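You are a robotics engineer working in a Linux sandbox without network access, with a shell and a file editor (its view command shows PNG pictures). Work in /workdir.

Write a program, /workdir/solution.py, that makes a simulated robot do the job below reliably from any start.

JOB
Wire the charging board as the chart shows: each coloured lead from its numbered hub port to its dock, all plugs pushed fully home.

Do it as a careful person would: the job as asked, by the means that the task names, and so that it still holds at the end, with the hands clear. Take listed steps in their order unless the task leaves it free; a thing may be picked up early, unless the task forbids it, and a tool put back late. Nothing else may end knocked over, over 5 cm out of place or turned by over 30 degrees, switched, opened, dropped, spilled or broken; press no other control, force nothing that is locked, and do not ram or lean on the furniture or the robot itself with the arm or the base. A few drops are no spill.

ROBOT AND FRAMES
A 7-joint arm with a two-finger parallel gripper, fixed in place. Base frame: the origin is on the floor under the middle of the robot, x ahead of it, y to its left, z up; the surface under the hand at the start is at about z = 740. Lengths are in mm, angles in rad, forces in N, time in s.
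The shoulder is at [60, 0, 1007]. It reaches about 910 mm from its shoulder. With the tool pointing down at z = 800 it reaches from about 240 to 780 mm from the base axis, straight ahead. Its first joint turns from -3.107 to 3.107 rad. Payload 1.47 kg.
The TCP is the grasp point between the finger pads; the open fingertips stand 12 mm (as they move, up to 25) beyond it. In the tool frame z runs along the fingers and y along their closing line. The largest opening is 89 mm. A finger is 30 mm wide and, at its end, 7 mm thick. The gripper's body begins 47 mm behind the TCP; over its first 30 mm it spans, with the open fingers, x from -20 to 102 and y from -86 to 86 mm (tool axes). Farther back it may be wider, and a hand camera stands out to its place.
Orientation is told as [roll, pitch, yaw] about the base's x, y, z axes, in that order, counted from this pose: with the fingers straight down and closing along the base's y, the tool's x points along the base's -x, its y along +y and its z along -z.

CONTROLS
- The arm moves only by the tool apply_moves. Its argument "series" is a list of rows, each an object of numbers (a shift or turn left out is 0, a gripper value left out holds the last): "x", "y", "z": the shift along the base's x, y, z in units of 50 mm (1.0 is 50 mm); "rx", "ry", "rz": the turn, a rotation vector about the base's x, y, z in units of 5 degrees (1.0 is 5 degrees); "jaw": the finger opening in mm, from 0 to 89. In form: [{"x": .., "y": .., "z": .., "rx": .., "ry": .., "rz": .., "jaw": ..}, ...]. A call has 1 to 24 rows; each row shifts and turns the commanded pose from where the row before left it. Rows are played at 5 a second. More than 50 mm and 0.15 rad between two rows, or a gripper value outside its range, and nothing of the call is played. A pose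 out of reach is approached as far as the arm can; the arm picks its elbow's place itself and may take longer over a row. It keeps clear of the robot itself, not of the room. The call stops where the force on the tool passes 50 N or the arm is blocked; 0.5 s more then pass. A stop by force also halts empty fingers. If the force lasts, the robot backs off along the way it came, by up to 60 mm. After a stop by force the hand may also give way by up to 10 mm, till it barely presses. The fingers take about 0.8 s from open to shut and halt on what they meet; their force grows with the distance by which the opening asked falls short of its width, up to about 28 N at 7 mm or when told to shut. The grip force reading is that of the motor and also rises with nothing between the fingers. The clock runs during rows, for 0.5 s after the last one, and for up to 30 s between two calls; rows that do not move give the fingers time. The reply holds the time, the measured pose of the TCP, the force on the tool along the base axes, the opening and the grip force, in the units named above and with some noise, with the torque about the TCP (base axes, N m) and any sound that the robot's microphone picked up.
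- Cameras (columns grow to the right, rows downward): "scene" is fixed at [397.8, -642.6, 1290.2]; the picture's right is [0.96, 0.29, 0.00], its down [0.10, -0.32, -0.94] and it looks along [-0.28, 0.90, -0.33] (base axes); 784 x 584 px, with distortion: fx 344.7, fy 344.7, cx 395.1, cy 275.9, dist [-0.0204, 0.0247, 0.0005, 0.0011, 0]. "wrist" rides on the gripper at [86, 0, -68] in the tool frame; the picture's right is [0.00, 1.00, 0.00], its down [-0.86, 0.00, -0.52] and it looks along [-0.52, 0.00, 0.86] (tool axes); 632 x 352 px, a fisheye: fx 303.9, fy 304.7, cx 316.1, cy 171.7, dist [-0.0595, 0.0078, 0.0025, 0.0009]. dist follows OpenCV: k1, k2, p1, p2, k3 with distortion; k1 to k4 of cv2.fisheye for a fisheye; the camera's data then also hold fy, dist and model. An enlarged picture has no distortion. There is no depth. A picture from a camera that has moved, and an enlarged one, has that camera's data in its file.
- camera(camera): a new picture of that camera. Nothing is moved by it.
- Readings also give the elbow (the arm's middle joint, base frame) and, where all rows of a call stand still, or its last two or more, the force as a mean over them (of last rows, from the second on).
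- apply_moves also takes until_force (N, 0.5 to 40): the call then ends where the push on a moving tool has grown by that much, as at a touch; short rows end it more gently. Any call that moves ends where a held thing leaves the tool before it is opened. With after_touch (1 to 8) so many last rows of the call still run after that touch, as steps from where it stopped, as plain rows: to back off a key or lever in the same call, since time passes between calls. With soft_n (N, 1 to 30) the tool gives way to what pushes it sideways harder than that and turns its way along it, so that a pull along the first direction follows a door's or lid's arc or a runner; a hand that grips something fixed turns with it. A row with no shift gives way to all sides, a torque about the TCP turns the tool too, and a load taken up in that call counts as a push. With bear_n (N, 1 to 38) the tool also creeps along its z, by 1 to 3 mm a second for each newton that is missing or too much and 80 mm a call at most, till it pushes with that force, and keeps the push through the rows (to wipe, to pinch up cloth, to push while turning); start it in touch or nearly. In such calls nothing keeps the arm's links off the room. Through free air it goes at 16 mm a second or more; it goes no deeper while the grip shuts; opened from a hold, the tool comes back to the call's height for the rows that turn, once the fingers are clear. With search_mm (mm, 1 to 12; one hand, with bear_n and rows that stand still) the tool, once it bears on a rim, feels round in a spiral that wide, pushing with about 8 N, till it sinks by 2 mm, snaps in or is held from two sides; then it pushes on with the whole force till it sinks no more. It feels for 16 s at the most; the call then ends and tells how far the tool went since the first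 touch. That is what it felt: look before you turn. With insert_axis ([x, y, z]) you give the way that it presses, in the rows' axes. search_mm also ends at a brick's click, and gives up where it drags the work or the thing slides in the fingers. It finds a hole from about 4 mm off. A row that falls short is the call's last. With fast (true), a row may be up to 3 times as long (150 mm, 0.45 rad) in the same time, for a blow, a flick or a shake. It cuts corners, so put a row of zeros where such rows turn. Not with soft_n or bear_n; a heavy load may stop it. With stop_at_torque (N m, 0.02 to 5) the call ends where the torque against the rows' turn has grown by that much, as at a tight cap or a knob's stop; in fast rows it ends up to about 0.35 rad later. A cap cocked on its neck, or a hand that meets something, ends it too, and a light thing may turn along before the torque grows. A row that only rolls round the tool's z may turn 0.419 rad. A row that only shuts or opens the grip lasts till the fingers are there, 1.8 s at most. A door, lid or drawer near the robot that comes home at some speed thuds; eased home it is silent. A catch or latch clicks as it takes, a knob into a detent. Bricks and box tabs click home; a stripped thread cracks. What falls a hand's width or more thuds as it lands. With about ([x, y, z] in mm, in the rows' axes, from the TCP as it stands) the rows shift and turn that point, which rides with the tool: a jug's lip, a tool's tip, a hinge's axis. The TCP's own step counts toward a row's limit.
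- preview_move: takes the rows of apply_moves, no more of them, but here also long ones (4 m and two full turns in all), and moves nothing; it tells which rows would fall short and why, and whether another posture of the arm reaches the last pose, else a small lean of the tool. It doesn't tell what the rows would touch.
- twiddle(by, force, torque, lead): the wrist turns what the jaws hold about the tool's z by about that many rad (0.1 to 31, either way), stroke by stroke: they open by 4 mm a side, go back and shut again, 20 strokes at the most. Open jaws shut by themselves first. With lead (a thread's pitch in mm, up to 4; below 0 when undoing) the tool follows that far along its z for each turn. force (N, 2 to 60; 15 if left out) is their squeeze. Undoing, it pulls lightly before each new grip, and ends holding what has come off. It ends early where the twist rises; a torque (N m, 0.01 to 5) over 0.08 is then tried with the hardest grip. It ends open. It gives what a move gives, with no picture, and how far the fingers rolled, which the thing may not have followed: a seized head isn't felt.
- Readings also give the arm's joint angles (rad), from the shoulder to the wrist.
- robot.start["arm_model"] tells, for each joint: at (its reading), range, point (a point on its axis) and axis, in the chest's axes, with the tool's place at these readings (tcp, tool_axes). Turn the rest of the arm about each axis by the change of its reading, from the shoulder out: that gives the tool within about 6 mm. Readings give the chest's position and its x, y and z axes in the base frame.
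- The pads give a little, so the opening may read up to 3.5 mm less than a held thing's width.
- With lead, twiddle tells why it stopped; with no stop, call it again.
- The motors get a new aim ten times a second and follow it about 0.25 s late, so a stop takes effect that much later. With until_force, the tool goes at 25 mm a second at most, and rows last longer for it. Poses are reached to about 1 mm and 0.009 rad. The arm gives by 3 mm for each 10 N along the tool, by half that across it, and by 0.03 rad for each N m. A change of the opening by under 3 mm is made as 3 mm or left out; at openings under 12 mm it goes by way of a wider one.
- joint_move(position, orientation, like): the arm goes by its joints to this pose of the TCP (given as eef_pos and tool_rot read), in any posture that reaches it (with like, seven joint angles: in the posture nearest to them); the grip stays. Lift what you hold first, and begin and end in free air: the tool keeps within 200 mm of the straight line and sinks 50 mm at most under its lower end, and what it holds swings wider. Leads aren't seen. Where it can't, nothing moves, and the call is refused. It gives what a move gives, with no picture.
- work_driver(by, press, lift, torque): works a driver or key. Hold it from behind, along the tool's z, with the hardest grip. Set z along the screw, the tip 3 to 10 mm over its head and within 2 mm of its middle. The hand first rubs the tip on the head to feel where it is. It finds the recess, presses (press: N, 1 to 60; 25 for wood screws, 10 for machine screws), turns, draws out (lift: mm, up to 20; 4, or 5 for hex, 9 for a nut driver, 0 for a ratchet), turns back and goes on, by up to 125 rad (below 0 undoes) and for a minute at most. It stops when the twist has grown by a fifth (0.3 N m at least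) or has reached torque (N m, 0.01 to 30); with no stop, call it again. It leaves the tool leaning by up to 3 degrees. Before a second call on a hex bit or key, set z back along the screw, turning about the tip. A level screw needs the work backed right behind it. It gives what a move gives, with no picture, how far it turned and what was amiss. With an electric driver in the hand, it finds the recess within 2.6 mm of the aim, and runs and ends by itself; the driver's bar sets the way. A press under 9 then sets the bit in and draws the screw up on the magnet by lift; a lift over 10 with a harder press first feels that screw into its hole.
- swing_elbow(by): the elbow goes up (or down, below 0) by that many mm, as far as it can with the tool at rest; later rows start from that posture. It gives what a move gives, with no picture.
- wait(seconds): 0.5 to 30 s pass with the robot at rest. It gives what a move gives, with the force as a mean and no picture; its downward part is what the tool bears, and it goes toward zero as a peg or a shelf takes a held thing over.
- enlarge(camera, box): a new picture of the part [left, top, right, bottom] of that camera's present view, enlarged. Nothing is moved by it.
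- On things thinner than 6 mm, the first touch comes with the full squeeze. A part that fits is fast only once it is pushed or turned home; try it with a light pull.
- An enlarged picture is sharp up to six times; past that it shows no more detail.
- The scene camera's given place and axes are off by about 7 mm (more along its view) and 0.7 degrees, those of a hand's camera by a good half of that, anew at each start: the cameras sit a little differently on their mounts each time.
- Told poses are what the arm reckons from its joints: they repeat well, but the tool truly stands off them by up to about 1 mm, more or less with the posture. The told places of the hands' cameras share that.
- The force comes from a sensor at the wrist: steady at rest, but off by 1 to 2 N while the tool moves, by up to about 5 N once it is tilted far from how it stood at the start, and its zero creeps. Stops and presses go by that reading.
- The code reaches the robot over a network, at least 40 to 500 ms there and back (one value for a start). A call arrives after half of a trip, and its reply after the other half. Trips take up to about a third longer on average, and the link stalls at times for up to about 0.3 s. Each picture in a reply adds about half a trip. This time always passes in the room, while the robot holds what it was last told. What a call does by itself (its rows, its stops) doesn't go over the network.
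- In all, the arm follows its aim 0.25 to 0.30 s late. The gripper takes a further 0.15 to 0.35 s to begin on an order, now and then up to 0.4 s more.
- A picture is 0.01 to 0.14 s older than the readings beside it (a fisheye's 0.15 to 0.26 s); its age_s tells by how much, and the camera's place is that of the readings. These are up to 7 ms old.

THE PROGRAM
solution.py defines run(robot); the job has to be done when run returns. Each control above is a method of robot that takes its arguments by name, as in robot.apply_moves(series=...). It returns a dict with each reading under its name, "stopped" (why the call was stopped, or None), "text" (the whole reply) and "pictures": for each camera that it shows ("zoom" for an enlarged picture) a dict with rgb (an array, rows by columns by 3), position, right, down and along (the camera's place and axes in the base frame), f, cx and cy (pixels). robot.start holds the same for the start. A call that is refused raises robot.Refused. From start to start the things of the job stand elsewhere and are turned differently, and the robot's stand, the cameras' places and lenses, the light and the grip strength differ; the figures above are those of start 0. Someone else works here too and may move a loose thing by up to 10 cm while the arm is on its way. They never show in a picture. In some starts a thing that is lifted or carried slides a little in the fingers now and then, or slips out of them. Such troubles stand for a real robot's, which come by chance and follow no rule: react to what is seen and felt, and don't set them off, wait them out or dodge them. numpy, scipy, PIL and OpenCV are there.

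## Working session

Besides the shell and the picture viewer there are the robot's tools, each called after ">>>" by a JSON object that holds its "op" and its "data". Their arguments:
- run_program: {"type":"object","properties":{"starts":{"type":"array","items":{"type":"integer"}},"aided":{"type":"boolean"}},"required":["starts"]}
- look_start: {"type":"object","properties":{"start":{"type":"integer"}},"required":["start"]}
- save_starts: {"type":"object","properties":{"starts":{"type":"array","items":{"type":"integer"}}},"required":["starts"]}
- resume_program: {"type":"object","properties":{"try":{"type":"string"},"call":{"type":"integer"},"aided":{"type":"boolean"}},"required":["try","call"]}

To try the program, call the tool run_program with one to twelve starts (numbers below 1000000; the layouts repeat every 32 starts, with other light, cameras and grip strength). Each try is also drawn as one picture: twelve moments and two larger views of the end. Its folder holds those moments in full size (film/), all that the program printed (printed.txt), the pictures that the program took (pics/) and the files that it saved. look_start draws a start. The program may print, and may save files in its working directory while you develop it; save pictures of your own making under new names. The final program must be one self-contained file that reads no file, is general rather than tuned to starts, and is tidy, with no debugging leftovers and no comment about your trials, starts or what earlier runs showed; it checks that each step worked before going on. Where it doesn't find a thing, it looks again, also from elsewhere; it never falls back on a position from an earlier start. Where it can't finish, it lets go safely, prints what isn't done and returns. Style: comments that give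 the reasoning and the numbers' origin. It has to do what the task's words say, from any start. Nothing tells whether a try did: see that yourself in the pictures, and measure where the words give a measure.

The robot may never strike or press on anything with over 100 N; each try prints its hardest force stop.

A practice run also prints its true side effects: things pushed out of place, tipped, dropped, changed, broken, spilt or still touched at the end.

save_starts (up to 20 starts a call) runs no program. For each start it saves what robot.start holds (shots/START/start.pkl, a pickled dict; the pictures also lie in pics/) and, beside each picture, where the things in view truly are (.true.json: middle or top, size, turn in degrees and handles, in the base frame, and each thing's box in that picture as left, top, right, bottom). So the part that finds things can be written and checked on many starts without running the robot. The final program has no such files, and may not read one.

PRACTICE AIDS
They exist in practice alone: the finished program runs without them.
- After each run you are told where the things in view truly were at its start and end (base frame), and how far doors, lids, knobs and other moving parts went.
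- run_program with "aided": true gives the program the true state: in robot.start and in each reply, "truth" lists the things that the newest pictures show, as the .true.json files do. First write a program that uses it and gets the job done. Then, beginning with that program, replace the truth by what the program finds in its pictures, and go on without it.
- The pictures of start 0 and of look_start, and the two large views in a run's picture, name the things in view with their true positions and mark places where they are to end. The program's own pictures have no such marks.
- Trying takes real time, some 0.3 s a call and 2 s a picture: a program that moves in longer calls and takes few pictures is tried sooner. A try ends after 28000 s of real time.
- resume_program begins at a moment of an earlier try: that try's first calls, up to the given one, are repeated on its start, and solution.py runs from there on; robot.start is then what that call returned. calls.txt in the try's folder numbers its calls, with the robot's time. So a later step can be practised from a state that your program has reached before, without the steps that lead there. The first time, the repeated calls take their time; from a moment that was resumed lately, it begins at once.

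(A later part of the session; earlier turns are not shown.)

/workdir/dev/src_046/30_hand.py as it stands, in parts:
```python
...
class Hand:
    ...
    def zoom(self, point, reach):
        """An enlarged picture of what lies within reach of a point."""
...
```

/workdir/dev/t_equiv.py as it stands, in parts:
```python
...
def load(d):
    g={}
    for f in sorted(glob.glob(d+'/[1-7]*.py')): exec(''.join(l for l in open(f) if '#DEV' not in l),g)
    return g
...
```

>>> {"op": "run_program", "data": {"starts": [2016,2018,2021,2022,2027,2034,2037,2038,2041,2045,2040,2019]}}

```text
start 2016: the program ran to its end; ended at 1321 s after 549 calls; force stops 0; side effects: none; picture: runs/046_start2016/film.png
truly, at the start (base frame, mm): blue lead middle [528.0, 60.0, 743.0]; blue plug middle [402.0, 128.0, 745.0], turned 54.0 degrees; blue plug middle [454.0, 152.0, 745.0], turned 61.0 degrees; orange lead middle [287.0, 382.0, 743.0]; orange plug middle [340.0, 255.0, 745.0], turned -118.0 degrees; orange plug middle [368.0, 308.0, 746.0], turned -118.0 degrees; green lead middle [96.0, 504.0, 743.0]; green plug middle [193.0, 412.0, 745.0], turned -121.0 degrees; green plug middle [224.0, 464.0, 746.0], turned -121.0 degrees; red lead middle [548.0, 169.0, 744.0]; red plug middle [477.0, 269.0, 745.0], turned 18.0 degrees; red plug middle [525.0, 308.0, 745.0], turned 18.0 degrees; face brush middle [401.0, 556.0, 853.0], turned -48.0 degrees; travel toothbrush middle [316.0, 655.0, 915.0], turned -48.0 degrees; lash curler middle [630.0, 306.0, 864.0], turned -48.0 degrees; wiring chart middle [635.0, 546.0, 873.0], turned -42.0 degrees
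truly, at the end (base frame, mm): blue lead middle [299.0, 389.0, 756.0]; blue plug middle [421.0, 427.0, 780.0], turned -49.0 degrees; blue plug middle [347.0, 508.0, 780.0], turned 132.0 degrees; orange lead middle [313.0, 482.0, 761.0]; orange plug middle [448.0, 397.0, 780.0], turned -49.0 degrees; orange plug middle [261.0, 606.0, 780.0], turned -48.0 degrees; green lead middle [535.0, 192.0, 766.0]; green plug middle [475.0, 367.0, 780.0], turned -47.0 degrees; green plug middle [662.0, 159.0, 780.0], turned -48.0 degrees; red lead middle [440.0, 220.0, 770.0]; red plug middle [501.0, 337.0, 780.0], turned -48.0 degrees; red plug middle [574.0, 255.0, 780.0], turned 132.0 degrees; travel toothbrush middle [316.0, 655.0, 915.0], turned -48.0 degrees; face brush middle [401.0, 556.0, 853.0], turned -48.0 degrees
the lead slipped out of the fingers
Done: all plugs are home.

start 2018: the program ran to its end; ended at 1362 s after 568 calls; force stops 0; side effects: none; picture: runs/046_start2018/film.png
truly, at the start (base frame, mm): blue lead middle [330.0, 220.0, 743.0]; blue plug middle [220.0, 295.0, 745.0], turned 43.0 degrees; blue plug middle [265.0, 335.0, 745.0], turned 43.0 degrees; orange lead middle [155.0, 487.0, 744.0]; orange plug middle [271.0, 418.0, 745.0], turned -106.0 degrees; orange plug middle [287.0, 477.0, 746.0], turned -110.0 degrees; green lead middle [148.0, 488.0, 744.0]; green plug middle [152.0, 353.0, 745.0], turned -164.0 degrees; green plug middle [209.0, 370.0, 746.0], turned -164.0 degrees; red lead middle [441.0, 249.0, 743.0]; red plug middle [353.0, 349.0, 745.0], turned 28.0 degrees; red plug middle [407.0, 377.0, 745.0], turned 28.0 degrees; water flosser middle [629.0, 269.0, 907.0], turned -48.0 degrees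; lash curler middle [543.0, 366.0, 864.0], turned -48.0 degrees
truly, at the end (base frame, mm): blue lead middle [205.0, 467.0, 757.0]; blue plug middle [334.0, 488.0, 780.0], turned -49.0 degrees; blue plug middle [259.0, 569.0, 780.0], turned 132.0 degrees; orange lead middle [187.0, 491.0, 758.0]; orange plug middle [360.0, 458.0, 780.0], turned -49.0 degrees; orange plug middle [174.0, 667.0, 780.0], turned -47.0 degrees; green lead middle [406.0, 256.0, 767.0]; green plug middle [387.0, 428.0, 780.0], turned -48.0 degrees; green plug middle [573.0, 220.0, 780.0], turned -50.0 degrees; red lead middle [374.0, 271.0, 771.0]; red plug middle [414.0, 399.0, 780.0], turned -48.0 degrees; red plug middle [486.0, 316.0, 780.0], turned 131.0 degrees; water flosser middle [629.0, 269.0, 907.0], turned -48.0 degrees; lash curler middle [543.0, 366.0, 864.0], turned -48.0 degrees
the fingers met something 10 mm above the table
Done: all plugs are home.

start 2021: the program ran to its end; ended at 1219 s after 491 calls; force stops 0; side effects: none; picture: runs/046_start2021/film.png
truly, at the start (base frame, mm): blue lead middle [372.0, 123.0, 743.0]; blue plug middle [294.0, 231.0, 745.0], turned 23.0 degrees; blue plug middle [350.0, 253.0, 745.0], turned 23.0 degrees; orange lead middle [110.0, 496.0, 744.0]; orange plug middle [212.0, 423.0, 745.0], turned -114.0 degrees; orange plug middle [246.0, 465.0, 746.0], turned -114.0 degrees; green lead middle [84.0, 422.0, 744.0]; green plug middle [169.0, 314.0, 745.0], turned -131.0 degrees; green plug middle [200.0, 365.0, 746.0], turned -130.0 degrees; red lead middle [433.0, 314.0, 743.0]; red plug middle [316.0, 371.0, 745.0], turned 56.0 degrees; red plug middle [350.0, 420.0, 745.0], turned 56.0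 degrees; lash curler middle [488.0, 416.0, 864.0], turned -43.0 degrees; water flosser middle [583.0, 327.0, 907.0], turned -43.0 degrees; face brush middle [237.0, 645.0, 853.0], turned -43.0 degrees
truly, at the end (base frame, mm): blue lead middle [140.0, 503.0, 757.0]; blue plug middle [269.0, 518.0, 780.0], turned -43.0 degrees; blue plug middle [188.0, 592.0, 780.0], turned 137.0 degrees; orange lead middle [122.0, 508.0, 759.0]; orange plug middle [298.0, 491.0, 780.0], turned -43.0 degrees; orange plug middle [94.0, 682.0, 780.0], turned -42.0 degrees; green lead middle [383.0, 333.0, 769.0]; green plug middle [328.0, 464.0, 780.0], turned 137.0 degrees; green plug middle [532.0, 273.0, 780.0], turned -44.0 degrees; red lead middle [322.0, 320.0, 760.0]; red plug middle [357.0, 436.0, 780.0], turned -43.0 degrees; red plug middle [437.0, 360.0, 780.0], turned -43.0 degrees; travel toothbrush middle [144.0, 736.0, 915.0], turned -43.0 degrees; face brush middle [237.0, 645.0, 853.0], turned -43.0 degrees
the fingers met something 2 mm above the table
Done: all plugs are home.

start 2022: the program ran to its end; ended at 1247 s after 534 calls; force stops 0; side effects: none; picture: runs/046_start2022/film.png
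truly, at the start (base frame, mm): blue lead middle [440.0, 139.0, 743.0]; blue plug middle [351.0, 238.0, 745.0], turned 29.0 degrees; blue plug middle [404.0, 266.0, 745.0], turned 29.0 degrees; orange lead middle [272.0, 460.0, 743.0]; orange plug middle [386.0, 391.0, 745.0], turned -108.0 degrees; orange plug middle [405.0, 446.0, 746.0], turned -109.0 degrees; green lead middle [179.0, 466.0, 743.0]; green plug middle [231.0, 342.0, 745.0], turned -145.0 degrees; green plug middle [279.0, 378.0, 746.0], turned -146.0 degrees; red lead middle [618.0, 109.0, 743.0]; red plug middle [546.0, 221.0, 745.0], turned 20.0 degrees; red plug middle [603.0, 240.0, 745.0], turned 20.0 degrees; lash curler middle [681.0, 280.0, 864.0], turned -50.0 degrees
truly, at the end (base frame, mm): blue lead middle [345.0, 442.0, 758.0]; blue plug middle [476.0, 408.0, 780.0], turned -51.0 degrees; blue plug middle [404.0, 492.0, 780.0], turned -50.0 degrees; orange lead middle [357.0, 438.0, 759.0]; orange plug middle [501.0, 378.0, 780.0], turned -51.0 degrees; orange plug middle [321.0, 592.0, 780.0], turned -50.0 degrees; green lead middle [565.0, 167.0, 764.0]; green plug middle [528.0, 347.0, 780.0], turned -49.0 degrees; green plug middle [708.0, 133.0, 780.0], turned -50.0 degrees; red lead middle [516.0, 196.0, 762.0]; red plug middle [553.0, 316.0, 780.0], turned -50.0 degrees; red plug middle [623.0, 231.0, 780.0], turned -50.0 degrees; water flosser middle [765.0, 181.0, 907.0], turned -50.0 degrees; lash curler middle [681.0, 280.0, 864.0], turned -50.0 degrees
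Done: all plugs are home.

start 2027: the program ran to its end; ended at 1157 s after 507 calls; force stops 0; side effects: none; picture: runs/046_start2027/film.png
truly, at the start (base frame, mm): blue lead middle [634.0, 137.0, 743.0]; blue plug middle [502.0, 162.0, 745.0], turned 65.0 degrees; blue plug middle [529.0, 216.0, 745.0], turned 65.0 degrees; orange lead middle [455.0, 447.0, 743.0]; orange plug middle [476.0, 317.0, 745.0], turned -159.0 degrees; orange plug middle [533.0, 337.0, 746.0], turned -159.0 degrees; green lead middle [273.0, 496.0, 743.0]; green plug middle [301.0, 365.0, 745.0], turned -155.0 degrees; green plug middle [355.0, 391.0, 746.0], turned -155.0 degrees; red lead middle [712.0, 124.0, 743.0]; red plug middle [602.0, 200.0, 745.0], turned 44.0 degrees; red plug middle [647.0, 238.0, 745.0], turned 42.0 degrees; face brush middle [516.0, 551.0, 853.0], turned -49.0 degrees; travel toothbrush middle [433.0, 651.0, 915.0], turned -49.0 degrees
truly, at the end (base frame, mm): blue lead middle [415.0, 381.0, 760.0]; blue plug middle [535.0, 422.0, 780.0], turned -49.0 degrees; blue plug middle [461.0, 504.0, 779.0], turned -48.0 degrees; orange lead middle [416.0, 452.0, 766.0]; orange plug middle [561.0, 392.0, 780.0], turned -50.0 degrees; orange plug middle [377.0, 602.0, 780.0], turned -48.0 degrees; green lead middle [637.0, 201.0, 771.0]; green plug middle [588.0, 361.0, 780.0], turned -47.0 degrees; green plug middle [772.0, 151.0, 780.0], turned 131.0 degrees; red lead middle [567.0, 216.0, 760.0]; red plug middle [614.0, 332.0, 780.0], turned -49.0 degrees; red plug middle [685.0, 248.0, 780.0], turned -49.0 degrees; travel toothbrush middle [433.0, 651.0, 915.0], turned -49.0 degrees; face brush middle [516.0, 551.0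, 853.0], turned -49.0 degrees
Done: all plugs are home.

start 2034: the program ran to its end; ended at 1219 s after 458 calls; force stops 0; side effects: none; picture: runs/046_start2034/film.png
truly, at the start (base frame, mm): blue lead middle [503.0, 145.0, 743.0]; blue plug middle [405.0, 235.0, 745.0], turned 35.0 degrees; blue plug middle [455.0, 268.0, 745.0], turned 35.0 degrees; orange lead middle [215.0, 701.0, 774.0]; orange plug middle [234.0, 587.0, 745.0], turned -164.0 degrees; orange plug middle [291.0, 603.0, 746.0], turned -164.0 degrees; green lead middle [218.0, 497.0, 743.0]; green plug middle [288.0, 383.0, 745.0], turned -135.0 degrees; green plug middle [331.0, 425.0, 746.0], turned -135.0 degrees; red lead middle [505.0, 377.0, 743.0]; red plug middle [382.0, 427.0, 745.0], turned 55.0 degrees; red plug middle [418.0, 476.0, 745.0], turned 55.0 degrees; face brush middle [342.0, 661.0, 853.0], turned -43.0 degrees; lash curler middle [595.0, 433.0, 864.0], turned -43.0 degrees; travel toothbrush middle [249.0, 752.0, 915.0], turned -43.0 degrees
truly, at the end (base frame, mm): blue lead middle [261.0, 483.0, 757.0]; blue plug middle [375.0, 535.0, 780.0], turned -43.0 degrees; blue plug middle [293.0, 608.0, 780.0], turned 137.0 degrees; orange lead middle [244.0, 549.0, 757.0]; orange plug middle [404.0, 507.0, 780.0], turned -43.0 degrees; orange plug middle [199.0, 698.0, 780.0], turned -44.0 degrees; green lead middle [465.0, 316.0, 765.0]; green plug middle [434.0, 480.0, 780.0], turned -42.0 degrees; green plug middle [639.0, 291.0, 779.0], turned -44.0 degrees; red lead middle [433.0, 334.0, 760.0]; red plug middle [463.0, 453.0, 780.0], turned -43.0 degrees; red plug middle [543.0, 377.0, 780.0], turned -43.0 degrees; water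 flosser middle [690.0, 345.0, 907.0], turned -43.0 degrees; lash curler middle [595.0, 433.0, 864.0], turned -43.0 degrees
Done: all plugs are home.

start 2037: the program ran to its end; ended at 1434 s after 536 calls; force stops 0; side effects: none; picture: runs/046_start2037/film.png
truly, at the start (base frame, mm): blue lead middle [391.0, 189.0, 743.0]; blue plug middle [264.0, 228.0, 745.0], turned 60.0 degrees; blue plug middle [294.0, 279.0, 745.0], turned 53.0 degrees; orange lead middle [218.0, 559.0, 743.0]; orange plug middle [233.0, 430.0, 745.0], turned -166.0 degrees; orange plug middle [291.0, 445.0, 746.0], turned -166.0 degrees; green lead middle [79.0, 465.0, 743.0]; green plug middle [154.0, 355.0, 745.0], turned -133.0 degrees; green plug middle [195.0, 399.0, 746.0], turned -133.0 degrees; red lead middle [358.0, 253.0, 744.0]; red plug middle [274.0, 355.0, 745.0], turned 30.0 degrees; red plug middle [327.0, 382.0, 745.0], turned 28.0 degrees; lash curler middle [536.0, 353.0, 864.0], turned -50.0 degrees; water flosser middle [619.0, 253.0, 907.0], turned -50.0 degrees; face brush middle [316.0, 612.0, 853.0], turned -50.0 degrees
truly, at the end (base frame, mm): blue lead middle [202.0, 505.0, 754.0]; blue plug middle [331.0, 482.0, 780.0], turned -51.0 degrees; blue plug middle [260.0, 565.0, 780.0], turned -50.0 degrees; orange lead middle [210.0, 511.0, 769.0]; orange plug middle [357.0, 451.0, 780.0], turned -51.0 degrees; orange plug middle [178.0, 666.0, 780.0], turned -50.0 degrees; green lead middle [393.0, 252.0, 767.0]; green plug middle [383.0, 420.0, 780.0], turned -50.0 degrees; green plug middle [562.0, 205.0, 780.0], turned -50.0 degrees; red lead middle [364.0, 275.0, 761.0]; red plug middle [408.0, 390.0, 780.0],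 turned -50.0 degrees; red plug middle [478.0, 304.0, 780.0], turned -50.0 degrees; water flosser middle [619.0, 253.0, 907.0], turned -50.0 degrees; lash curler middle [536.0, 353.0, 864.0], turned -50.0 degrees
the orange plug for port 2 is not seen to sit right in the fingers
Done: all plugs are home.

start 2038: the program ran to its end; ended at 1335 s after 516 calls; force stops 0; side effects: none; picture: runs/046_start2038/film.png
truly, at the start (base frame, mm): blue lead middle [607.0, 85.0, 744.0]; blue plug middle [510.0, 175.0, 745.0], turned 34.0 degrees; blue plug middle [560.0, 208.0, 745.0], turned 34.0 degrees; orange lead middle [333.0, 523.0, 743.0]; orange plug middle [417.0, 420.0, 745.0], turned -128.0 degrees; orange plug middle [454.0, 467.0, 746.0], turned -128.0 degrees; green lead middle [195.0, 541.0, 743.0]; green plug middle [208.0, 408.0, 745.0], turned -162.0 degrees; green plug middle [265.0, 426.0, 746.0], turned -162.0 degrees; red lead middle [605.0, 188.0, 767.0]; red plug middle [533.0, 278.0, 745.0], turned 26.0 degrees; red plug middle [588.0, 303.0, 745.0], turned 26.0 degrees; face brush middle [413.0, 616.0, 853.0], turned -50.0 degrees; travel toothbrush middle [331.0, 717.0, 915.0], turned -50.0 degrees
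truly, at the end (base frame, mm): blue lead middle [307.0, 456.0, 774.0]; blue plug middle [431.0, 486.0, 780.0], turned 130.0 degrees; blue plug middle [358.0, 569.0, 780.0], turned -49.0 degrees; orange lead middle [288.0, 495.0, 757.0]; orange plug middle [456.0, 456.0, 780.0], turned -50.0 degrees; orange plug middle [275.0, 668.0, 780.0], turned 131.0 degrees; green lead middle [516.0, 247.0, 764.0]; green plug middle [483.0, 425.0, 780.0], turned -49.0 degrees; green plug middle [664.0, 212.0, 780.0], turned -50.0 degrees; red lead middle [483.0, 276.0, 770.0]; red plug middle [509.0, 394.0, 780.0], turned -49.0 degrees; red plug middle [579.0, 310.0, 780.0], turned -49.0 degrees; travel toothbrush middle [331.0, 717.0, 915.0], turned -50.0 degrees; face brush middle [413.0, 616.0, 853.0], turned -50.0 degrees
the fingers met something 9 mm above the table
Done: all plugs are home.

start 2041: the program ran to its end; ended at 1377 s after 530 calls; force stops 0; side effects: none; picture: runs/046_start2041/film.png
truly, at the start (base frame, mm): blue lead middle [514.0, 5.0, 743.0]; blue plug middle [412.0, 91.0, 745.0], turned 37.0 degrees; blue plug middle [461.0, 126.0, 745.0], turned 37.0 degrees; orange lead middle [264.0, 388.0, 743.0]; orange plug middle [391.0, 367.0, 745.0], turned -88.0 degrees; orange plug middle [396.0, 395.0, 746.0], turned -97.0 degrees; green lead middle [247.0, 329.0, 743.0]; green plug middle [324.0, 218.0, 745.0], turned -132.0 degrees; green plug middle [361.0, 263.0, 746.0], turned -134.0 degrees; red lead middle [594.0, 183.0, 743.0]; red plug middle [475.0, 244.0, 745.0], turned 50.0 degrees; red plug middle [515.0, 289.0, 745.0], turned 50.0 degrees; face brush middle [354.0, 532.0, 853.0], turned -42.0 degrees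; lash curler middle [607.0, 305.0, 864.0], turned -42.0 degrees; travel toothbrush middle [260.0, 623.0, 915.0], turned -42.0 degrees; water flosser middle [703.0, 218.0, 907.0], turned -42.0 degrees
truly, at the end (base frame, mm): blue lead middle [268.0, 355.0, 758.0]; blue plug middle [387.0, 406.0, 780.0], turned -43.0 degrees; blue plug middle [305.0, 479.0, 780.0], turned 137.0 degrees; orange lead middle [263.0, 421.0, 764.0]; orange plug middle [416.0, 379.0, 780.0], turned -43.0 degrees; orange plug middle [210.0, 568.0, 780.0], turned -42.0 degrees; green lead middle [495.0, 192.0, 758.0]; green plug middle [446.0, 351.0, 780.0], turned -42.0 degrees; green plug middle [653.0, 163.0, 780.0], turned -43.0 degrees; red lead middle [446.0, 205.0, 762.0]; red plug middle [475.0, 325.0, 780.0], turned -42.0 degrees; red plug middle [555.0, 249.0, 780.0], turned -43.0 degrees; water flosser middle [703.0, 218.0, 907.0], turned -42.0 degrees; lash curler middle [607.0, 305.0, 864.0], turned -42.0 degrees
Done: all plugs are home.

start 2045: the program ran to its end; ended at 1128 s after 483 calls; force stops 0; side effects: none; picture: runs/046_start2045/film.png
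truly, at the start (base frame, mm): blue lead middle [512.0, 209.0, 743.0]; blue plug middle [386.0, 253.0, 745.0], turned 58.0 degrees; blue plug middle [420.0, 303.0, 746.0], turned 58.0 degrees; orange lead middle [165.0, 523.0, 743.0]; orange plug middle [255.0, 417.0, 745.0], turned -105.0 degrees; orange plug middle [271.0, 475.0, 746.0], turned -105.0 degrees; green lead middle [-5.0, 493.0, 739.0]; green plug middle [123.0, 456.0, 745.0], turned -93.0 degrees; green plug middle [127.0, 515.0, 746.0], turned -93.0 degrees; red lead middle [446.0, 356.0, 743.0]; red plug middle [357.0, 455.0, 745.0], turned 29.0 degrees; red plug middle [410.0, 483.0, 745.0], turned 29.0 degrees; face brush middle [261.0, 702.0, 853.0], turned -39.0 degrees; travel toothbrush middle [163.0, 787.0, 915.0], turned -39.0 degrees; lash curler middle [528.0, 491.0, 864.0], turned -39.0 degrees
truly, at the end (base frame, mm): blue lead middle [169.0, 573.0, 761.0]; blue plug middle [302.0, 578.0, 780.0], turned -40.0 degrees; blue plug middle [216.0, 646.0, 780.0], turned -38.0 degrees; orange lead middle [169.0, 580.0, 759.0]; orange plug middle [333.0, 552.0, 780.0], turned -39.0 degrees; orange plug middle [116.0, 729.0, 780.0], turned -38.0 degrees; green lead middle [417.0, 388.0, 770.0]; green plug middle [364.0, 527.0, 780.0], turned 141.0 degrees; green plug middle [581.0, 351.0, 780.0], turned -40.0 degrees; red lead middle [366.0, 384.0, 759.0]; red plug middle [395.0, 502.0, 780.0], turned -39.0 degrees; red plug middle [480.0, 432.0, 780.0], turned -39.0 degrees; travel toothbrush middle [163.0, 787.0, 915.0], turned -39.0 degrees; face brush middle [261.0, 702.0, 853.0], turned -39.0 degrees
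Done: all plugs are home.

start 2040: the program ran to its end; ended at 1101 s after 487 calls; force stops 0; side effects: none; picture: runs/046_start2040/film.png
truly, at the start (base frame, mm): blue lead middle [428.0, 186.0, 743.0]; blue plug middle [298.0, 215.0, 745.0], turned 65.0 degrees; blue plug middle [325.0, 269.0, 745.0], turned 65.0 degrees; orange lead middle [105.0, 539.0, 743.0]; orange plug middle [212.0, 460.0, 745.0], turned -113.0 degrees; orange plug middle [236.0, 515.0, 746.0], turned -113.0 degrees; green lead middle [79.0, 315.0, 738.0]; green plug middle [208.0, 281.0, 745.0], turned -92.0 degrees; green plug middle [210.0, 340.0, 746.0], turned -92.0 degrees; red lead middle [399.0, 244.0, 744.0]; red plug middle [293.0, 334.0, 745.0], turned 16.0 degrees; red plug middle [351.0, 349.0, 745.0], turned 16.0 degrees; face brush middle [225.0, 628.0, 853.0], turned -39.0 degrees; travel toothbrush middle [126.0, 713.0, 915.0], turned -39.0 degrees
truly, at the end (base frame, mm): blue lead middle [131.0, 504.0, 756.0]; blue plug middle [265.0, 504.0, 780.0], turned -40.0 degrees; blue plug middle [179.0, 572.0, 780.0], turned -39.0 degrees; orange lead middle [139.0, 509.0, 767.0]; orange plug middle [296.0, 478.0, 780.0], turned -40.0 degrees; orange plug middle [79.0, 655.0, 780.0], turned -39.0 degrees; green lead middle [431.0, 319.0, 765.0]; green plug middle [327.0, 453.0, 780.0], turned -39.0 degrees; green plug middle [544.0, 276.0, 780.0], turned -39.0 degrees; red lead middle [352.0, 299.0, 760.0]; red plug middle [358.0, 427.0, 780.0], turned -38.0 degrees; red plug middle [442.0, 357.0, 780.0], turned -40.0 degrees; travel toothbrush middle [126.0, 713.0, 915.0], turned -39.0 degrees; face brush middle [225.0, 628.0,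 853.0], turned -39.0 degrees
Done: all plugs are home.

start 2019: the program ran to its end; ended at 1191 s after 502 calls; force stops 0; side effects: none; picture: runs/046_start2019/film.png
truly, at the start (base frame, mm): blue lead middle [460.0, 178.0, 743.0]; blue plug middle [338.0, 231.0, 745.0], turned 54.0 degrees; blue plug middle [375.0, 278.0, 745.0], turned 54.0 degrees; orange lead middle [218.0, 477.0, 743.0]; orange plug middle [273.0, 356.0, 745.0], turned -142.0 degrees; orange plug middle [321.0, 392.0, 746.0], turned -142.0 degrees; green lead middle [73.0, 616.0, 743.0]; green plug middle [120.0, 491.0, 745.0], turned -146.0 degrees; green plug middle [170.0, 524.0, 746.0], turned -146.0 degrees; red lead middle [558.0, 266.0, 743.0]; red plug middle [465.0, 323.0, 745.0], turned 74.0 degrees; red plug middle [448.0, 351.0, 745.0], turned 85.0 degrees; lash curler middle [560.0, 405.0, 864.0], turned -48.0 degrees; water flosser middle [647.0, 309.0, 907.0], turned -48.0 degrees; face brush middle [329.0, 654.0, 853.0], turned -48.0 degrees
truly, at the end (base frame, mm): blue lead middle [228.0, 486.0, 759.0]; blue plug middle [350.0, 525.0, 780.0], turned -48.0 degrees; blue plug middle [276.0, 606.0, 780.0], turned -47.0 degrees; orange lead middle [226.0, 551.0, 768.0]; orange plug middle [377.0, 496.0, 780.0], turned -48.0 degrees; orange plug middle [189.0, 703.0, 780.0], turned -48.0 degrees; green lead middle [455.0, 308.0, 767.0]; green plug middle [404.0, 466.0, 780.0], turned -47.0 degrees; green plug middle [593.0, 259.0, 780.0], turned 132.0 degrees; red lead middle [366.0, 361.0, 758.0]; red plug middle [431.0, 436.0, 780.0], turned -47.0 degrees; red plug middle [504.0, 354.0, 780.0], turned -48.0 degrees; water flosser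 middle [647.0, 309.0, 907.0], turned -48.0 degrees; lash curler middle [560.0, 405.0, 864.0], turned -48.0 degrees
Done: all plugs are home.
```

```bash
cd /workdir; cat > dev/ends.py <<'EOF'
import sys,glob,os,cv2,json,numpy as np
rows=[]
for D in sorted(d for r in sys.argv[1:] for d in glob.glob(f'runs/{r}_start*')):
    Z=sorted(glob.glob(D+'/pics/*zoom.png'),key=lambda f:int(os.path.basename(f).split('_')[0]))[-3:]
    Z.sort(key=lambda z:json.load(open(z[:-3]+'json'))['position'][0])
    ims=[cv2.resize(cv2.imread(z),(360,360))[50:280,40:320] for z in Z]
    im=np.hstack(ims).copy(); cv2.putText(im,D.split('start')[1],(4,222),0,.7,(0,255,255),2); im[:,-4:]=0; rows.append(im)
while len(rows)%2: rows.append(rows[0]*0)
cv2.imwrite('dev/v.jpg',np.vstack([np.hstack(rows[i:i+2]) for i in range(0,len(rows),2)]))
EOF
python3 dev/ends.py 046
```

```text
(no output)
```

View /workdir/dev/v.jpg

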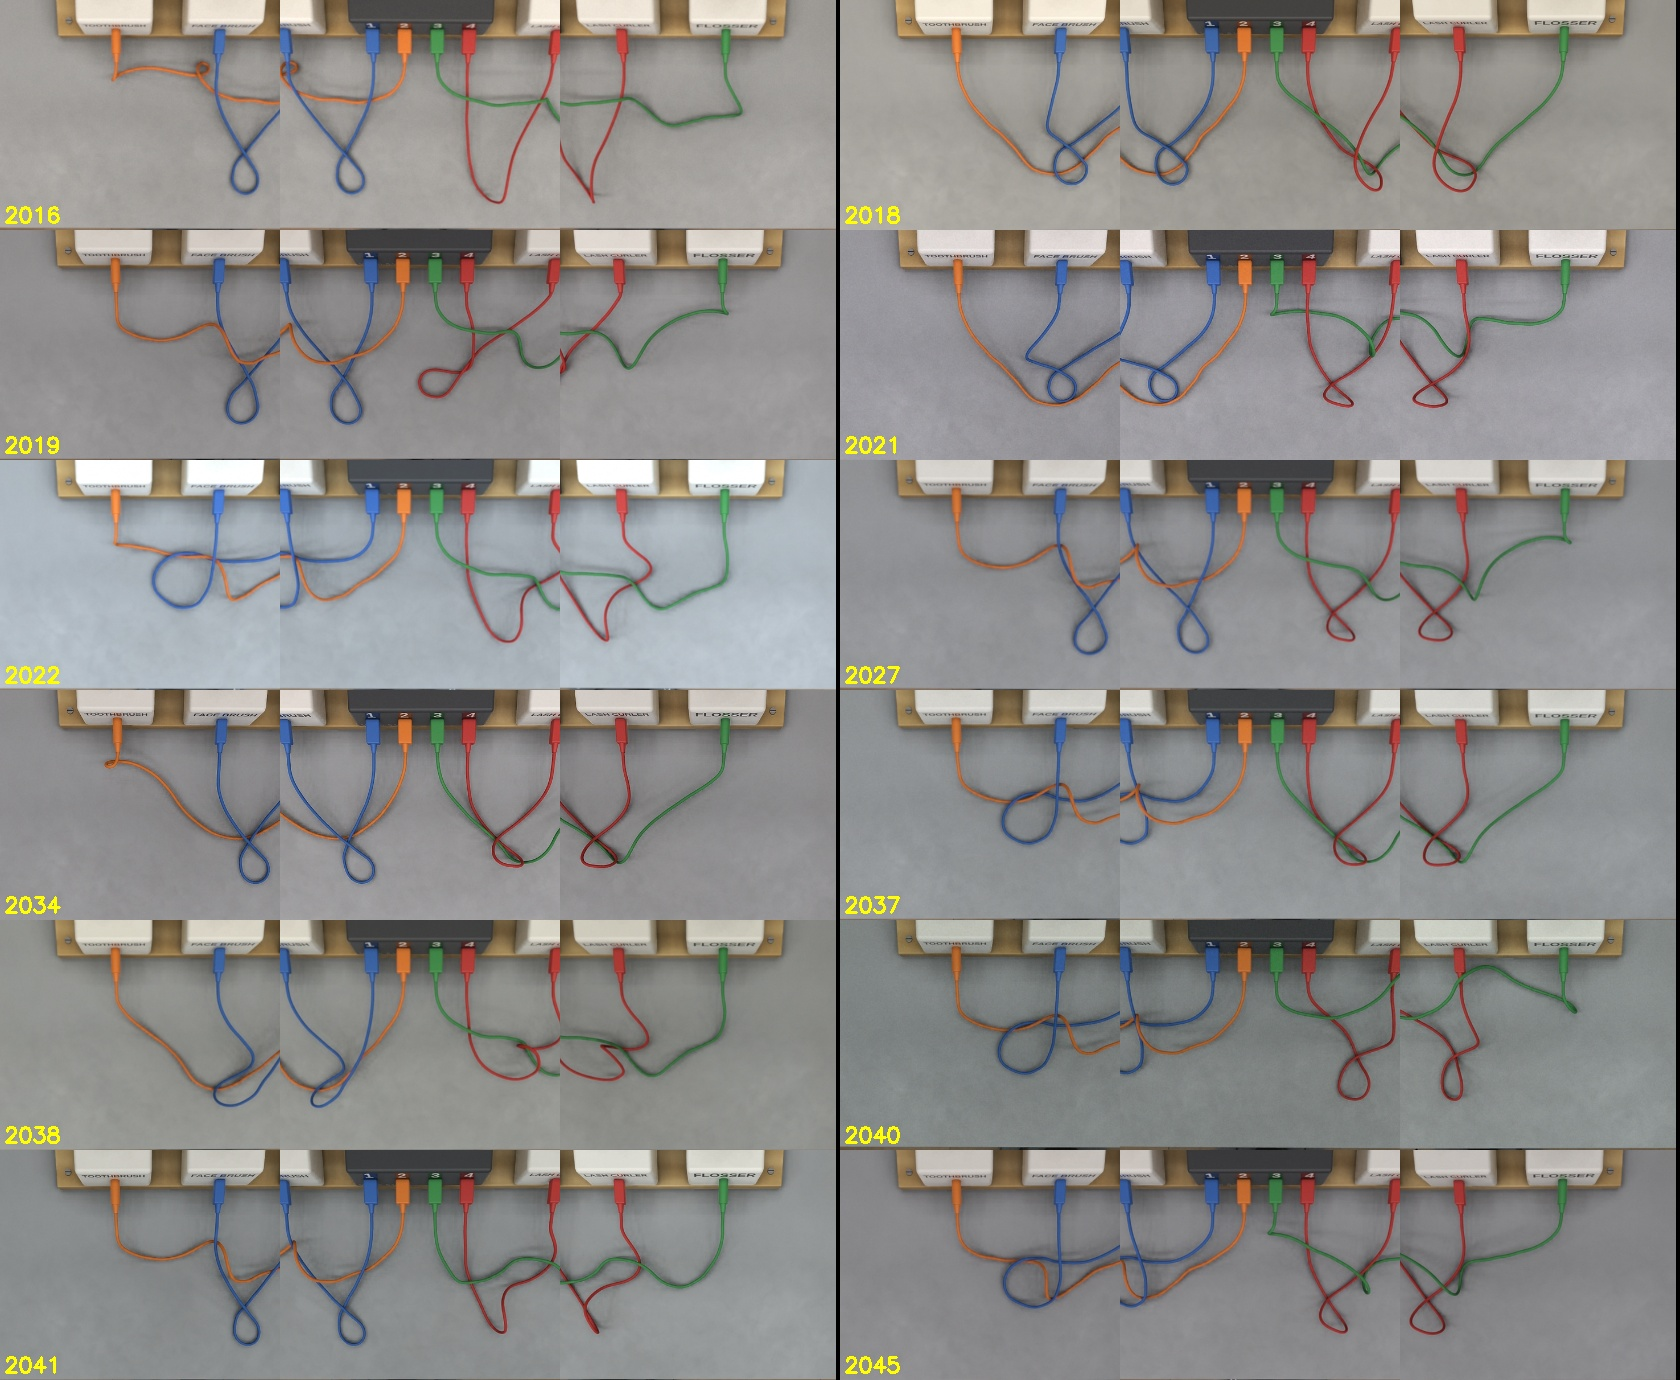

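>>> {"op": "run_program", "data": {"starts": [2017,2020,2023,2024,2025,2026,2028,2029,2030,2031]}}

```text
start 2017: the program ran to its end; ended at 1336 s after 559 calls; force stops 0; side effects: none; picture: runs/047_start2017/film.png
truly, at the start (base frame, mm): blue lead middle [367.0, 244.0, 743.0]; blue plug middle [241.0, 289.0, 745.0], turned 58.0 degrees; blue plug middle [274.0, 339.0, 745.0], turned 58.0 degrees; orange lead middle [188.0, 660.0, 743.0]; orange plug middle [219.0, 544.0, 745.0], turned -170.0 degrees; orange plug middle [278.0, 554.0, 746.0], turned -170.0 degrees; green lead middle [42.0, 628.0, 743.0]; green plug middle [110.0, 513.0, 745.0], turned -136.0 degrees; green plug middle [154.0, 554.0, 746.0], turned -136.0 degrees; red lead middle [456.0, 368.0, 743.0]; red plug middle [355.0, 421.0, 745.0], turned 75.0 degrees; red plug middle [371.0, 479.0, 745.0], turned 74.0 degrees; lash curler middle [561.0, 379.0, 864.0], turned -49.0 degrees; water flosser middle [647.0, 282.0, 907.0], turned -49.0 degrees
truly, at the end (base frame, mm): blue lead middle [220.0, 528.0, 761.0]; blue plug middle [353.0, 502.0, 780.0], turned -49.0 degrees; blue plug middle [280.0, 584.0, 780.0], turned -48.0 degrees; orange lead middle [231.0, 525.0, 764.0]; orange plug middle [379.0, 473.0, 780.0], turned -50.0 degrees; orange plug middle [195.0, 682.0, 780.0], turned -48.0 degrees; green lead middle [440.0, 287.0, 772.0]; green plug middle [406.0, 442.0, 780.0], turned -48.0 degrees; green plug middle [592.0, 232.0, 780.0], turned -48.0 degrees; red lead middle [366.0, 325.0, 760.0]; red plug middle [433.0, 412.0, 780.0], turned -49.0 degrees; red plug middle [505.0, 329.0, 779.0], turned -49.0 degrees; water flosser middle [647.0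, 282.0, 907.0], turned -49.0 degrees; lash curler middle [561.0, 379.0, 864.0], turned -49.0 degrees
the lead slipped out of the fingers
the blue plug for port 1 is not seen to sit right in the fingers
Done: all plugs are home.

start 2020: the program ran to its end; ended at 1304 s after 502 calls; force stops 0; side effects: none; picture: runs/047_start2020/film.png
truly, at the start (base frame, mm): blue lead middle [472.0, 214.0, 743.0]; blue plug middle [369.0, 298.0, 745.0], turned 38.0 degrees; blue plug middle [417.0, 334.0, 745.0], turned 38.0 degrees; orange lead middle [310.0, 588.0, 743.0]; orange plug middle [377.0, 482.0, 745.0], turned -147.0 degrees; orange plug middle [427.0, 514.0, 746.0], turned -147.0 degrees; green lead middle [145.0, 479.0, 743.0]; green plug middle [230.0, 375.0, 745.0], turned -128.0 degrees; green plug middle [267.0, 422.0, 746.0], turned -128.0 degrees; red lead middle [607.0, 197.0, 743.0]; red plug middle [512.0, 290.0, 745.0], turned 33.0 degrees; red plug middle [562.0, 321.0, 745.0], turned 33.0 degrees
truly, at the end (base frame, mm): blue lead middle [336.0, 433.0, 761.0]; blue plug middle [451.0, 487.0, 780.0], turned -42.0 degrees; blue plug middle [368.0, 558.0, 780.0], turned -40.0 degrees; orange lead middle [336.0, 503.0, 767.0]; orange plug middle [482.0, 461.0, 780.0], turned -42.0 degrees; orange plug middle [271.0, 644.0, 780.0], turned -40.0 degrees; green lead middle [581.0, 282.0, 769.0]; green plug middle [512.0, 434.0, 780.0], turned -40.0 degrees; green plug middle [723.0, 250.0, 780.0], turned 139.0 degrees; red lead middle [514.0, 286.0, 760.0]; red plug middle [542.0, 408.0, 780.0], turned -41.0 degrees; red plug middle [624.0, 335.0, 780.0], turned -41.0 degrees; travel toothbrush middle [320.0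, 701.0, 915.0], turned -41.0 degrees; face brush middle [415.0, 613.0, 853.0], turned -41.0 degrees
Done: all plugs are home.

start 2023: the program ran to its end; ended at 1165 s after 503 calls; force stops 0; side effects: none; picture: runs/047_start2023/film.png
truly, at the start (base frame, mm): blue lead middle [385.0, 264.0, 743.0]; blue plug middle [265.0, 322.0, 745.0], turned 51.0 degrees; blue plug middle [303.0, 368.0, 745.0], turned 51.0 degrees; orange lead middle [229.0, 515.0, 743.0]; orange plug middle [318.0, 415.0, 745.0], turned -125.0 degrees; orange plug middle [353.0, 464.0, 746.0], turned -125.0 degrees; green lead middle [82.0, 509.0, 743.0]; green plug middle [181.0, 419.0, 745.0], turned -119.0 degrees; green plug middle [210.0, 471.0, 746.0], turned -119.0 degrees; red lead middle [516.0, 284.0, 743.0]; red plug middle [414.0, 339.0, 745.0], turned 73.0 degrees; red plug middle [433.0, 396.0, 745.0], turned 72.0 degrees; lash curler middle [583.0, 340.0, 864.0], turned -49.0 degrees; face brush middle [357.0, 594.0, 853.0], turned -49.0 degrees; water flosser middle [668.0, 242.0, 907.0], turned -49.0 degrees
truly, at the end (base frame, mm): blue lead middle [242.0, 487.0, 756.0]; blue plug middle [375.0, 464.0, 780.0], turned -50.0 degrees; blue plug middle [302.0, 546.0, 780.0], turned -49.0 degrees; orange lead middle [251.0, 488.0, 766.0]; orange plug middle [401.0, 434.0, 780.0], turned -50.0 degrees; orange plug middle [218.0, 645.0, 780.0], turned -48.0 degrees; green lead middle [475.0, 246.0, 767.0]; green plug middle [428.0, 404.0, 780.0], turned -48.0 degrees; green plug middle [612.0, 193.0, 780.0], turned 131.0 degrees; red lead middle [388.0, 292.0, 760.0]; red plug middle [454.0, 374.0, 780.0], turned -49.0 degrees;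 red plug middle [526.0, 290.0, 779.0], turned -49.0 degrees; water flosser middle [668.0, 242.0, 907.0], turned -49.0 degrees; lash curler middle [583.0, 340.0, 864.0], turned -49.0 degrees
Done: all plugs are home.

start 2024: the program ran to its end; ended at 1241 s after 487 calls; force stops 0; side effects: none; picture: runs/047_start2024/film.png
truly, at the start (base frame, mm): blue lead middle [406.0, 93.0, 743.0]; blue plug middle [315.0, 190.0, 745.0], turned 30.0 degrees; blue plug middle [367.0, 219.0, 745.0], turned 30.0 degrees; orange lead middle [251.0, 525.0, 743.0]; orange plug middle [311.0, 410.0, 745.0], turned -145.0 degrees; orange plug middle [360.0, 444.0, 746.0], turned -145.0 degrees; green lead middle [17.0, 469.0, 742.0]; green plug middle [122.0, 387.0, 745.0], turned -115.0 degrees; green plug middle [147.0, 440.0, 746.0], turned -115.0 degrees; red lead middle [457.0, 274.0, 743.0]; red plug middle [364.0, 369.0, 745.0], turned 31.0 degrees; red plug middle [416.0, 399.0, 745.0], turned 31.0 degrees; face brush middle [318.0, 605.0, 853.0], turned -47.0 degrees; travel toothbrush middle [232.0, 702.0, 915.0], turned -47.0 degrees
truly, at the end (base frame, mm): blue lead middle [229.0, 431.0, 756.0]; blue plug middle [341.0, 476.0, 780.0], turned -47.0 degrees; blue plug middle [265.0, 556.0, 780.0], turned 133.0 degrees; orange lead middle [220.0, 498.0, 762.0]; orange plug middle [369.0, 447.0, 780.0], turned -48.0 degrees; orange plug middle [178.0, 651.0, 780.0], turned -46.0 degrees; green lead middle [424.0, 240.0, 768.0]; green plug middle [397.0, 418.0, 780.0], turned -46.0 degrees; green plug middle [588.0, 213.0, 780.0], turned -46.0 degrees; red lead middle [404.0, 247.0, 771.0]; red plug middle [424.0, 389.0, 780.0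], turned -47.0 degrees; red plug middle [498.0, 308.0, 780.0], turned 132.0 degrees; travel toothbrush middle [232.0, 702.0, 915.0], turned -47.0 degrees; face brush middle [318.0, 605.0, 853.0], turned -47.0 degrees
Done: all plugs are home.

start 2025: the program ran to its end; ended at 1035 s after 465 calls; force stops 0; side effects: none; picture: runs/047_start2025/film.png
truly, at the start (base frame, mm): blue lead middle [488.0, 100.0, 743.0]; blue plug middle [366.0, 153.0, 745.0], turned 53.0 degrees; blue plug middle [403.0, 201.0, 745.0], turned 53.0 degrees; orange lead middle [156.0, 567.0, 743.0]; orange plug middle [247.0, 469.0, 745.0], turned -124.0 degrees; orange plug middle [281.0, 519.0, 746.0], turned -124.0 degrees; green lead middle [109.0, 407.0, 743.0]; green plug middle [214.0, 325.0, 745.0], turned -115.0 degrees; green plug middle [240.0, 379.0, 746.0], turned -115.0 degrees; red lead middle [483.0, 255.0, 743.0]; red plug middle [357.0, 284.0, 745.0], turned 70.0 degrees; red plug middle [379.0, 340.0, 745.0], turned 70.0 degrees; lash curler middle [533.0, 365.0, 864.0], turned -47.0 degrees; water flosser middle [622.0, 270.0, 907.0], turned -47.0 degrees; face brush middle [297.0, 610.0, 853.0], turned -47.0 degrees
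truly, at the end (base frame, mm): blue lead middle [187.0, 468.0, 758.0]; blue plug middle [320.0, 482.0, 780.0], turned -47.0 degrees; blue plug middle [244.0, 560.0, 781.0], turned 133.0 degrees; orange lead middle [179.0, 486.0, 757.0]; orange plug middle [348.0, 452.0, 780.0], turned -48.0 degrees; orange plug middle [156.0, 656.0, 780.0], turned 134.0 degrees; green lead middle [394.0, 256.0, 765.0]; green plug middle [376.0, 423.0, 780.0], turned -46.0 degrees; green plug middle [567.0, 219.0, 780.0], turned -47.0 degrees; red lead middle [362.0, 281.0, 760.0]; red plug middle [403.0, 394.0, 780.0], turned -47.0 degrees; red plug middle [478.0, 313.0, 780.0], turned -47.0 degrees; water flosser middle [622.0, 270.0, 907.0], turned -47.0 degrees; lash curler middle [533.0, 365.0, 864.0], turned -47.0 degrees
Done: all plugs are home.

start 2026: the program ran to its end; ended at 1026 s after 463 calls; force stops 0; side effects: none; picture: runs/047_start2026/film.png
truly, at the start (base frame, mm): blue lead middle [498.0, 128.0, 743.0]; blue plug middle [393.0, 215.0, 745.0], turned 41.0 degrees; blue plug middle [443.0, 244.0, 745.0], turned 36.0 degrees; orange lead middle [191.0, 561.0, 743.0]; orange plug middle [279.0, 462.0, 745.0], turned -125.0 degrees; orange plug middle [314.0, 510.0, 746.0], turned -125.0 degrees; green lead middle [225.0, 418.0, 743.0]; green plug middle [330.0, 336.0, 745.0], turned -115.0 degrees; green plug middle [356.0, 390.0, 746.0], turned -115.0 degrees; red lead middle [544.0, 225.0, 743.0]; red plug middle [447.0, 314.0, 745.0], turned 35.0 degrees; red plug middle [496.0, 349.0, 745.0], turned 29.0 degrees; lash curler middle [581.0, 396.0, 864.0], turned -43.0 degrees; water flosser middle [676.0, 307.0, 907.0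], turned -43.0 degrees
truly, at the end (base frame, mm): blue lead middle [244.0, 448.0, 757.0]; blue plug middle [362.0, 498.0, 780.0], turned -43.0 degrees; blue plug middle [281.0, 573.0, 780.0], turned 137.0 degrees; orange lead middle [238.0, 514.0, 763.0]; orange plug middle [391.0, 471.0, 780.0], turned -43.0 degrees; orange plug middle [187.0, 662.0, 780.0], turned -43.0 degrees; green lead middle [484.0, 290.0, 770.0]; green plug middle [421.0, 443.0, 780.0], turned -42.0 degrees; green plug middle [625.0, 253.0, 780.0], turned 137.0 degrees; red lead middle [414.0, 298.0, 759.0]; red plug middle [449.0, 416.0, 780.0], turned -43.0 degrees; red plug middle [529.0, 340.0, 780.0], turned -43.0 degrees; water flosser middle [676.0, 307.0, 907.0], turned -43.0 degrees; lash curler middle [581.0, 396.0, 864.0], turned -43.0 degrees
Done: all plugs are home.

start 2028: the program ran to its end; ended at 1081 s after 465 calls; force stops 0; side effects: none; picture: runs/047_start2028/film.png
truly, at the start (base frame, mm): blue lead middle [317.0, 217.0, 743.0]; blue plug middle [217.0, 306.0, 745.0], turned 36.0 degrees; blue plug middle [267.0, 340.0, 745.0], turned 36.0 degrees; orange lead middle [148.0, 496.0, 743.0]; orange plug middle [223.0, 386.0, 745.0], turned -133.0 degrees; orange plug middle [264.0, 430.0, 746.0], turned -133.0 degrees; green lead middle [11.0, 434.0, 741.0]; green plug middle [133.0, 380.0, 745.0], turned -101.0 degrees; green plug middle [144.0, 438.0, 746.0], turned -101.0 degrees; red lead middle [527.0, 217.0, 743.0]; red plug middle [412.0, 284.0, 745.0], turned 47.0 degrees; red plug middle [454.0, 327.0, 745.0], turned 47.0 degrees; water flosser middle [605.0, 300.0, 907.0], turned -44.0 degrees; lash curler middle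 [512.0, 390.0, 864.0], turned -44.0 degrees
truly, at the end (base frame, mm): blue lead middle [161.0, 505.0, 757.0]; blue plug middle [295.0, 497.0, 780.0], turned -45.0 degrees; blue plug middle [215.0, 573.0, 779.0], turned -44.0 degrees; orange lead middle [169.0, 505.0, 762.0]; orange plug middle [323.0, 469.0, 780.0], turned -45.0 degrees; orange plug middle [123.0, 664.0, 780.0], turned -44.0 degrees; green lead middle [416.0, 288.0, 771.0]; green plug middle [352.0, 441.0, 780.0], turned -43.0 degrees; green plug middle [553.0, 246.0, 780.0], turned 136.0 degrees; red lead middle [343.0, 296.0, 759.0]; red plug middle [381.0, 414.0, 780.0], turned -44.0 degrees; red plug middle [459.0, 336.0, 780.0], turned -44.0 degrees; travel toothbrush middle [175.0, 718.0, 915.0], turned -44.0 degrees; face brush middle [266.0, 625.0, 853.0], turned -44.0 degrees
Done: all plugs are home.

start 2029: the program ran to its end; ended at 1045 s after 462 calls; force stops 0; side effects: none; picture: runs/047_start2029/film.png
truly, at the start (base frame, mm): blue lead middle [512.0, 131.0, 743.0]; blue plug middle [379.0, 144.0, 745.0], turned 72.0 degrees; blue plug middle [399.0, 200.0, 745.0], turned 72.0 degrees; orange lead middle [312.0, 456.0, 743.0]; orange plug middle [373.0, 338.0, 745.0], turned -140.0 degrees; orange plug middle [419.0, 377.0, 746.0], turned -140.0 degrees; green lead middle [189.0, 372.0, 743.0]; green plug middle [283.0, 278.0, 745.0], turned -122.0 degrees; green plug middle [315.0, 328.0, 746.0], turned -122.0 degrees; red lead middle [594.0, 204.0, 743.0]; red plug middle [478.0, 252.0, 745.0], turned 65.0 degrees; red plug middle [504.0, 306.0, 745.0], turned 65.0 degrees; lash curler middle [614.0, 320.0, 864.0], turned -46.0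 degrees; face brush middle [374.0, 561.0, 853.0], turned -46.0 degrees; water flosser middle [705.0, 227.0, 907.0], turned -46.0 degrees; travel toothbrush middle [286.0, 657.0, 915.0], turned -46.0 degrees
truly, at the end (base frame, mm): blue lead middle [267.0, 446.0, 757.0]; blue plug middle [400.0, 433.0, 780.0], turned -46.0 degrees; blue plug middle [322.0, 511.0, 780.0], turned -46.0 degrees; orange lead middle [275.0, 450.0, 766.0]; orange plug middle [428.0, 404.0, 780.0], turned -46.0 degrees; orange plug middle [233.0, 605.0, 780.0], turned -45.0 degrees; green lead middle [513.0, 218.0, 770.0]; green plug middle [456.0, 375.0, 780.0], turned -45.0 degrees; green plug middle [651.0, 175.0, 780.0], turned 134.0 degrees; red lead middle [436.0, 236.0, 759.0]; red plug middle [484.0, 347.0, 780.0], turned -46.0 degrees; red plug middle [559.0, 267.0, 780.0], turned -46.0 degrees; travel toothbrush middle [286.0, 657.0, 915.0], turned -46.0 degrees; face brush middle [374.0, 561.0, 853.0], turned -46.0 degrees
Done: all plugs are home.

start 2030: the program ran to its end; ended at 1175 s after 480 calls; force stops 0; side effects: none; picture: runs/047_start2030/film.png
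truly, at the start (base frame, mm): blue lead middle [359.0, 215.0, 743.0]; blue plug middle [274.0, 318.0, 745.0], turned 27.0 degrees; blue plug middle [328.0, 344.0, 745.0], turned 27.0 degrees; orange lead middle [270.0, 492.0, 744.0]; orange plug middle [353.0, 391.0, 745.0], turned -128.0 degrees; orange plug middle [391.0, 438.0, 746.0], turned -128.0 degrees; green lead middle [191.0, 596.0, 743.0]; green plug middle [245.0, 474.0, 745.0], turned -143.0 degrees; green plug middle [293.0, 509.0, 746.0], turned -143.0 degrees; red lead middle [476.0, 225.0, 743.0]; red plug middle [399.0, 334.0, 745.0], turned 22.0 degrees; red plug middle [455.0, 355.0, 745.0], turned 22.0 degrees; lash curler middle [618.0, 369.0, 864.0], turned -50.0 degrees; water flosser middle [702.0, 269.0, 907.0], turned -50.0 degrees
truly, at the end (base frame, mm): blue lead middle [290.0, 462.0, 757.0]; blue plug middle [413.0, 497.0, 780.0], turned -50.0 degrees; blue plug middle [342.0, 580.0, 780.0], turned 130.0 degrees; orange lead middle [294.0, 523.0, 759.0]; orange plug middle [439.0, 466.0, 780.0], turned -50.0 degrees; orange plug middle [259.0, 680.0, 780.0], turned -50.0 degrees; green lead middle [505.0, 250.0, 761.0]; green plug middle [465.0, 435.0, 780.0], turned -49.0 degrees; green plug middle [645.0, 221.0, 780.0], turned -50.0 degrees; red lead middle [441.0, 291.0, 760.0]; red plug middle [490.0, 405.0, 779.0], turned -50.0 degrees; red plug middle [560.0, 320.0, 780.0], turned -50.0 degrees; water flosser middle [702.0, 269.0, 907.0], turned -50.0 degrees; lash curler middle [618.0, 369.0, 864.0], turned -50.0 degrees
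Done: all plugs are home.

start 2031: the program ran to its end; ended at 1037 s after 458 calls; force stops 0; side effects: none; picture: runs/047_start2031/film.png
truly, at the start (base frame, mm): blue lead middle [508.0, 93.0, 743.0]; blue plug middle [396.0, 164.0, 745.0], turned 45.0 degrees; blue plug middle [439.0, 206.0, 745.0], turned 45.0 degrees; orange lead middle [259.0, 410.0, 743.0]; orange plug middle [344.0, 301.0, 745.0], turned -99.0 degrees; orange plug middle [354.0, 360.0, 746.0], turned -99.0 degrees; green lead middle [146.0, 463.0, 743.0]; green plug middle [203.0, 342.0, 745.0], turned -142.0 degrees; green plug middle [250.0, 378.0, 746.0], turned -142.0 degrees; red lead middle [665.0, 178.0, 743.0]; red plug middle [546.0, 227.0, 745.0], turned 62.0 degrees; red plug middle [576.0, 280.0, 745.0], turned 62.0 degrees; travel toothbrush middle [289.0, 662.0, 915.0], turned -43.0 degrees; face brush middle [381.0, 570.0, 853.0], turned -43.0 degrees
truly, at the end (base frame, mm): blue lead middle [297.0, 392.0, 760.0]; blue plug middle [413.0, 443.0, 780.0], turned -44.0 degrees; blue plug middle [332.0, 517.0, 780.0], turned -43.0 degrees; orange lead middle [308.0, 506.0, 761.0]; orange plug middle [442.0, 416.0, 780.0], turned -44.0 degrees; orange plug middle [238.0, 607.0, 779.0], turned -43.0 degrees; green lead middle [533.0, 232.0, 769.0]; green plug middle [472.0, 388.0, 780.0], turned -42.0 degrees; green plug middle [676.0, 197.0, 780.0], turned 137.0 degrees; red lead middle [462.0, 245.0, 759.0]; red plug middle [501.0, 361.0, 780.0], turned -43.0 degrees; red plug middle [580.0, 285.0, 780.0], turned -43.0 degrees; travel toothbrush middle [289.0, 662.0, 915.0], turned -43.0 degrees; face brush middle [381.0, 570.0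, 853.0], turned -43.0 degrees
Done: all plugs are home.
```

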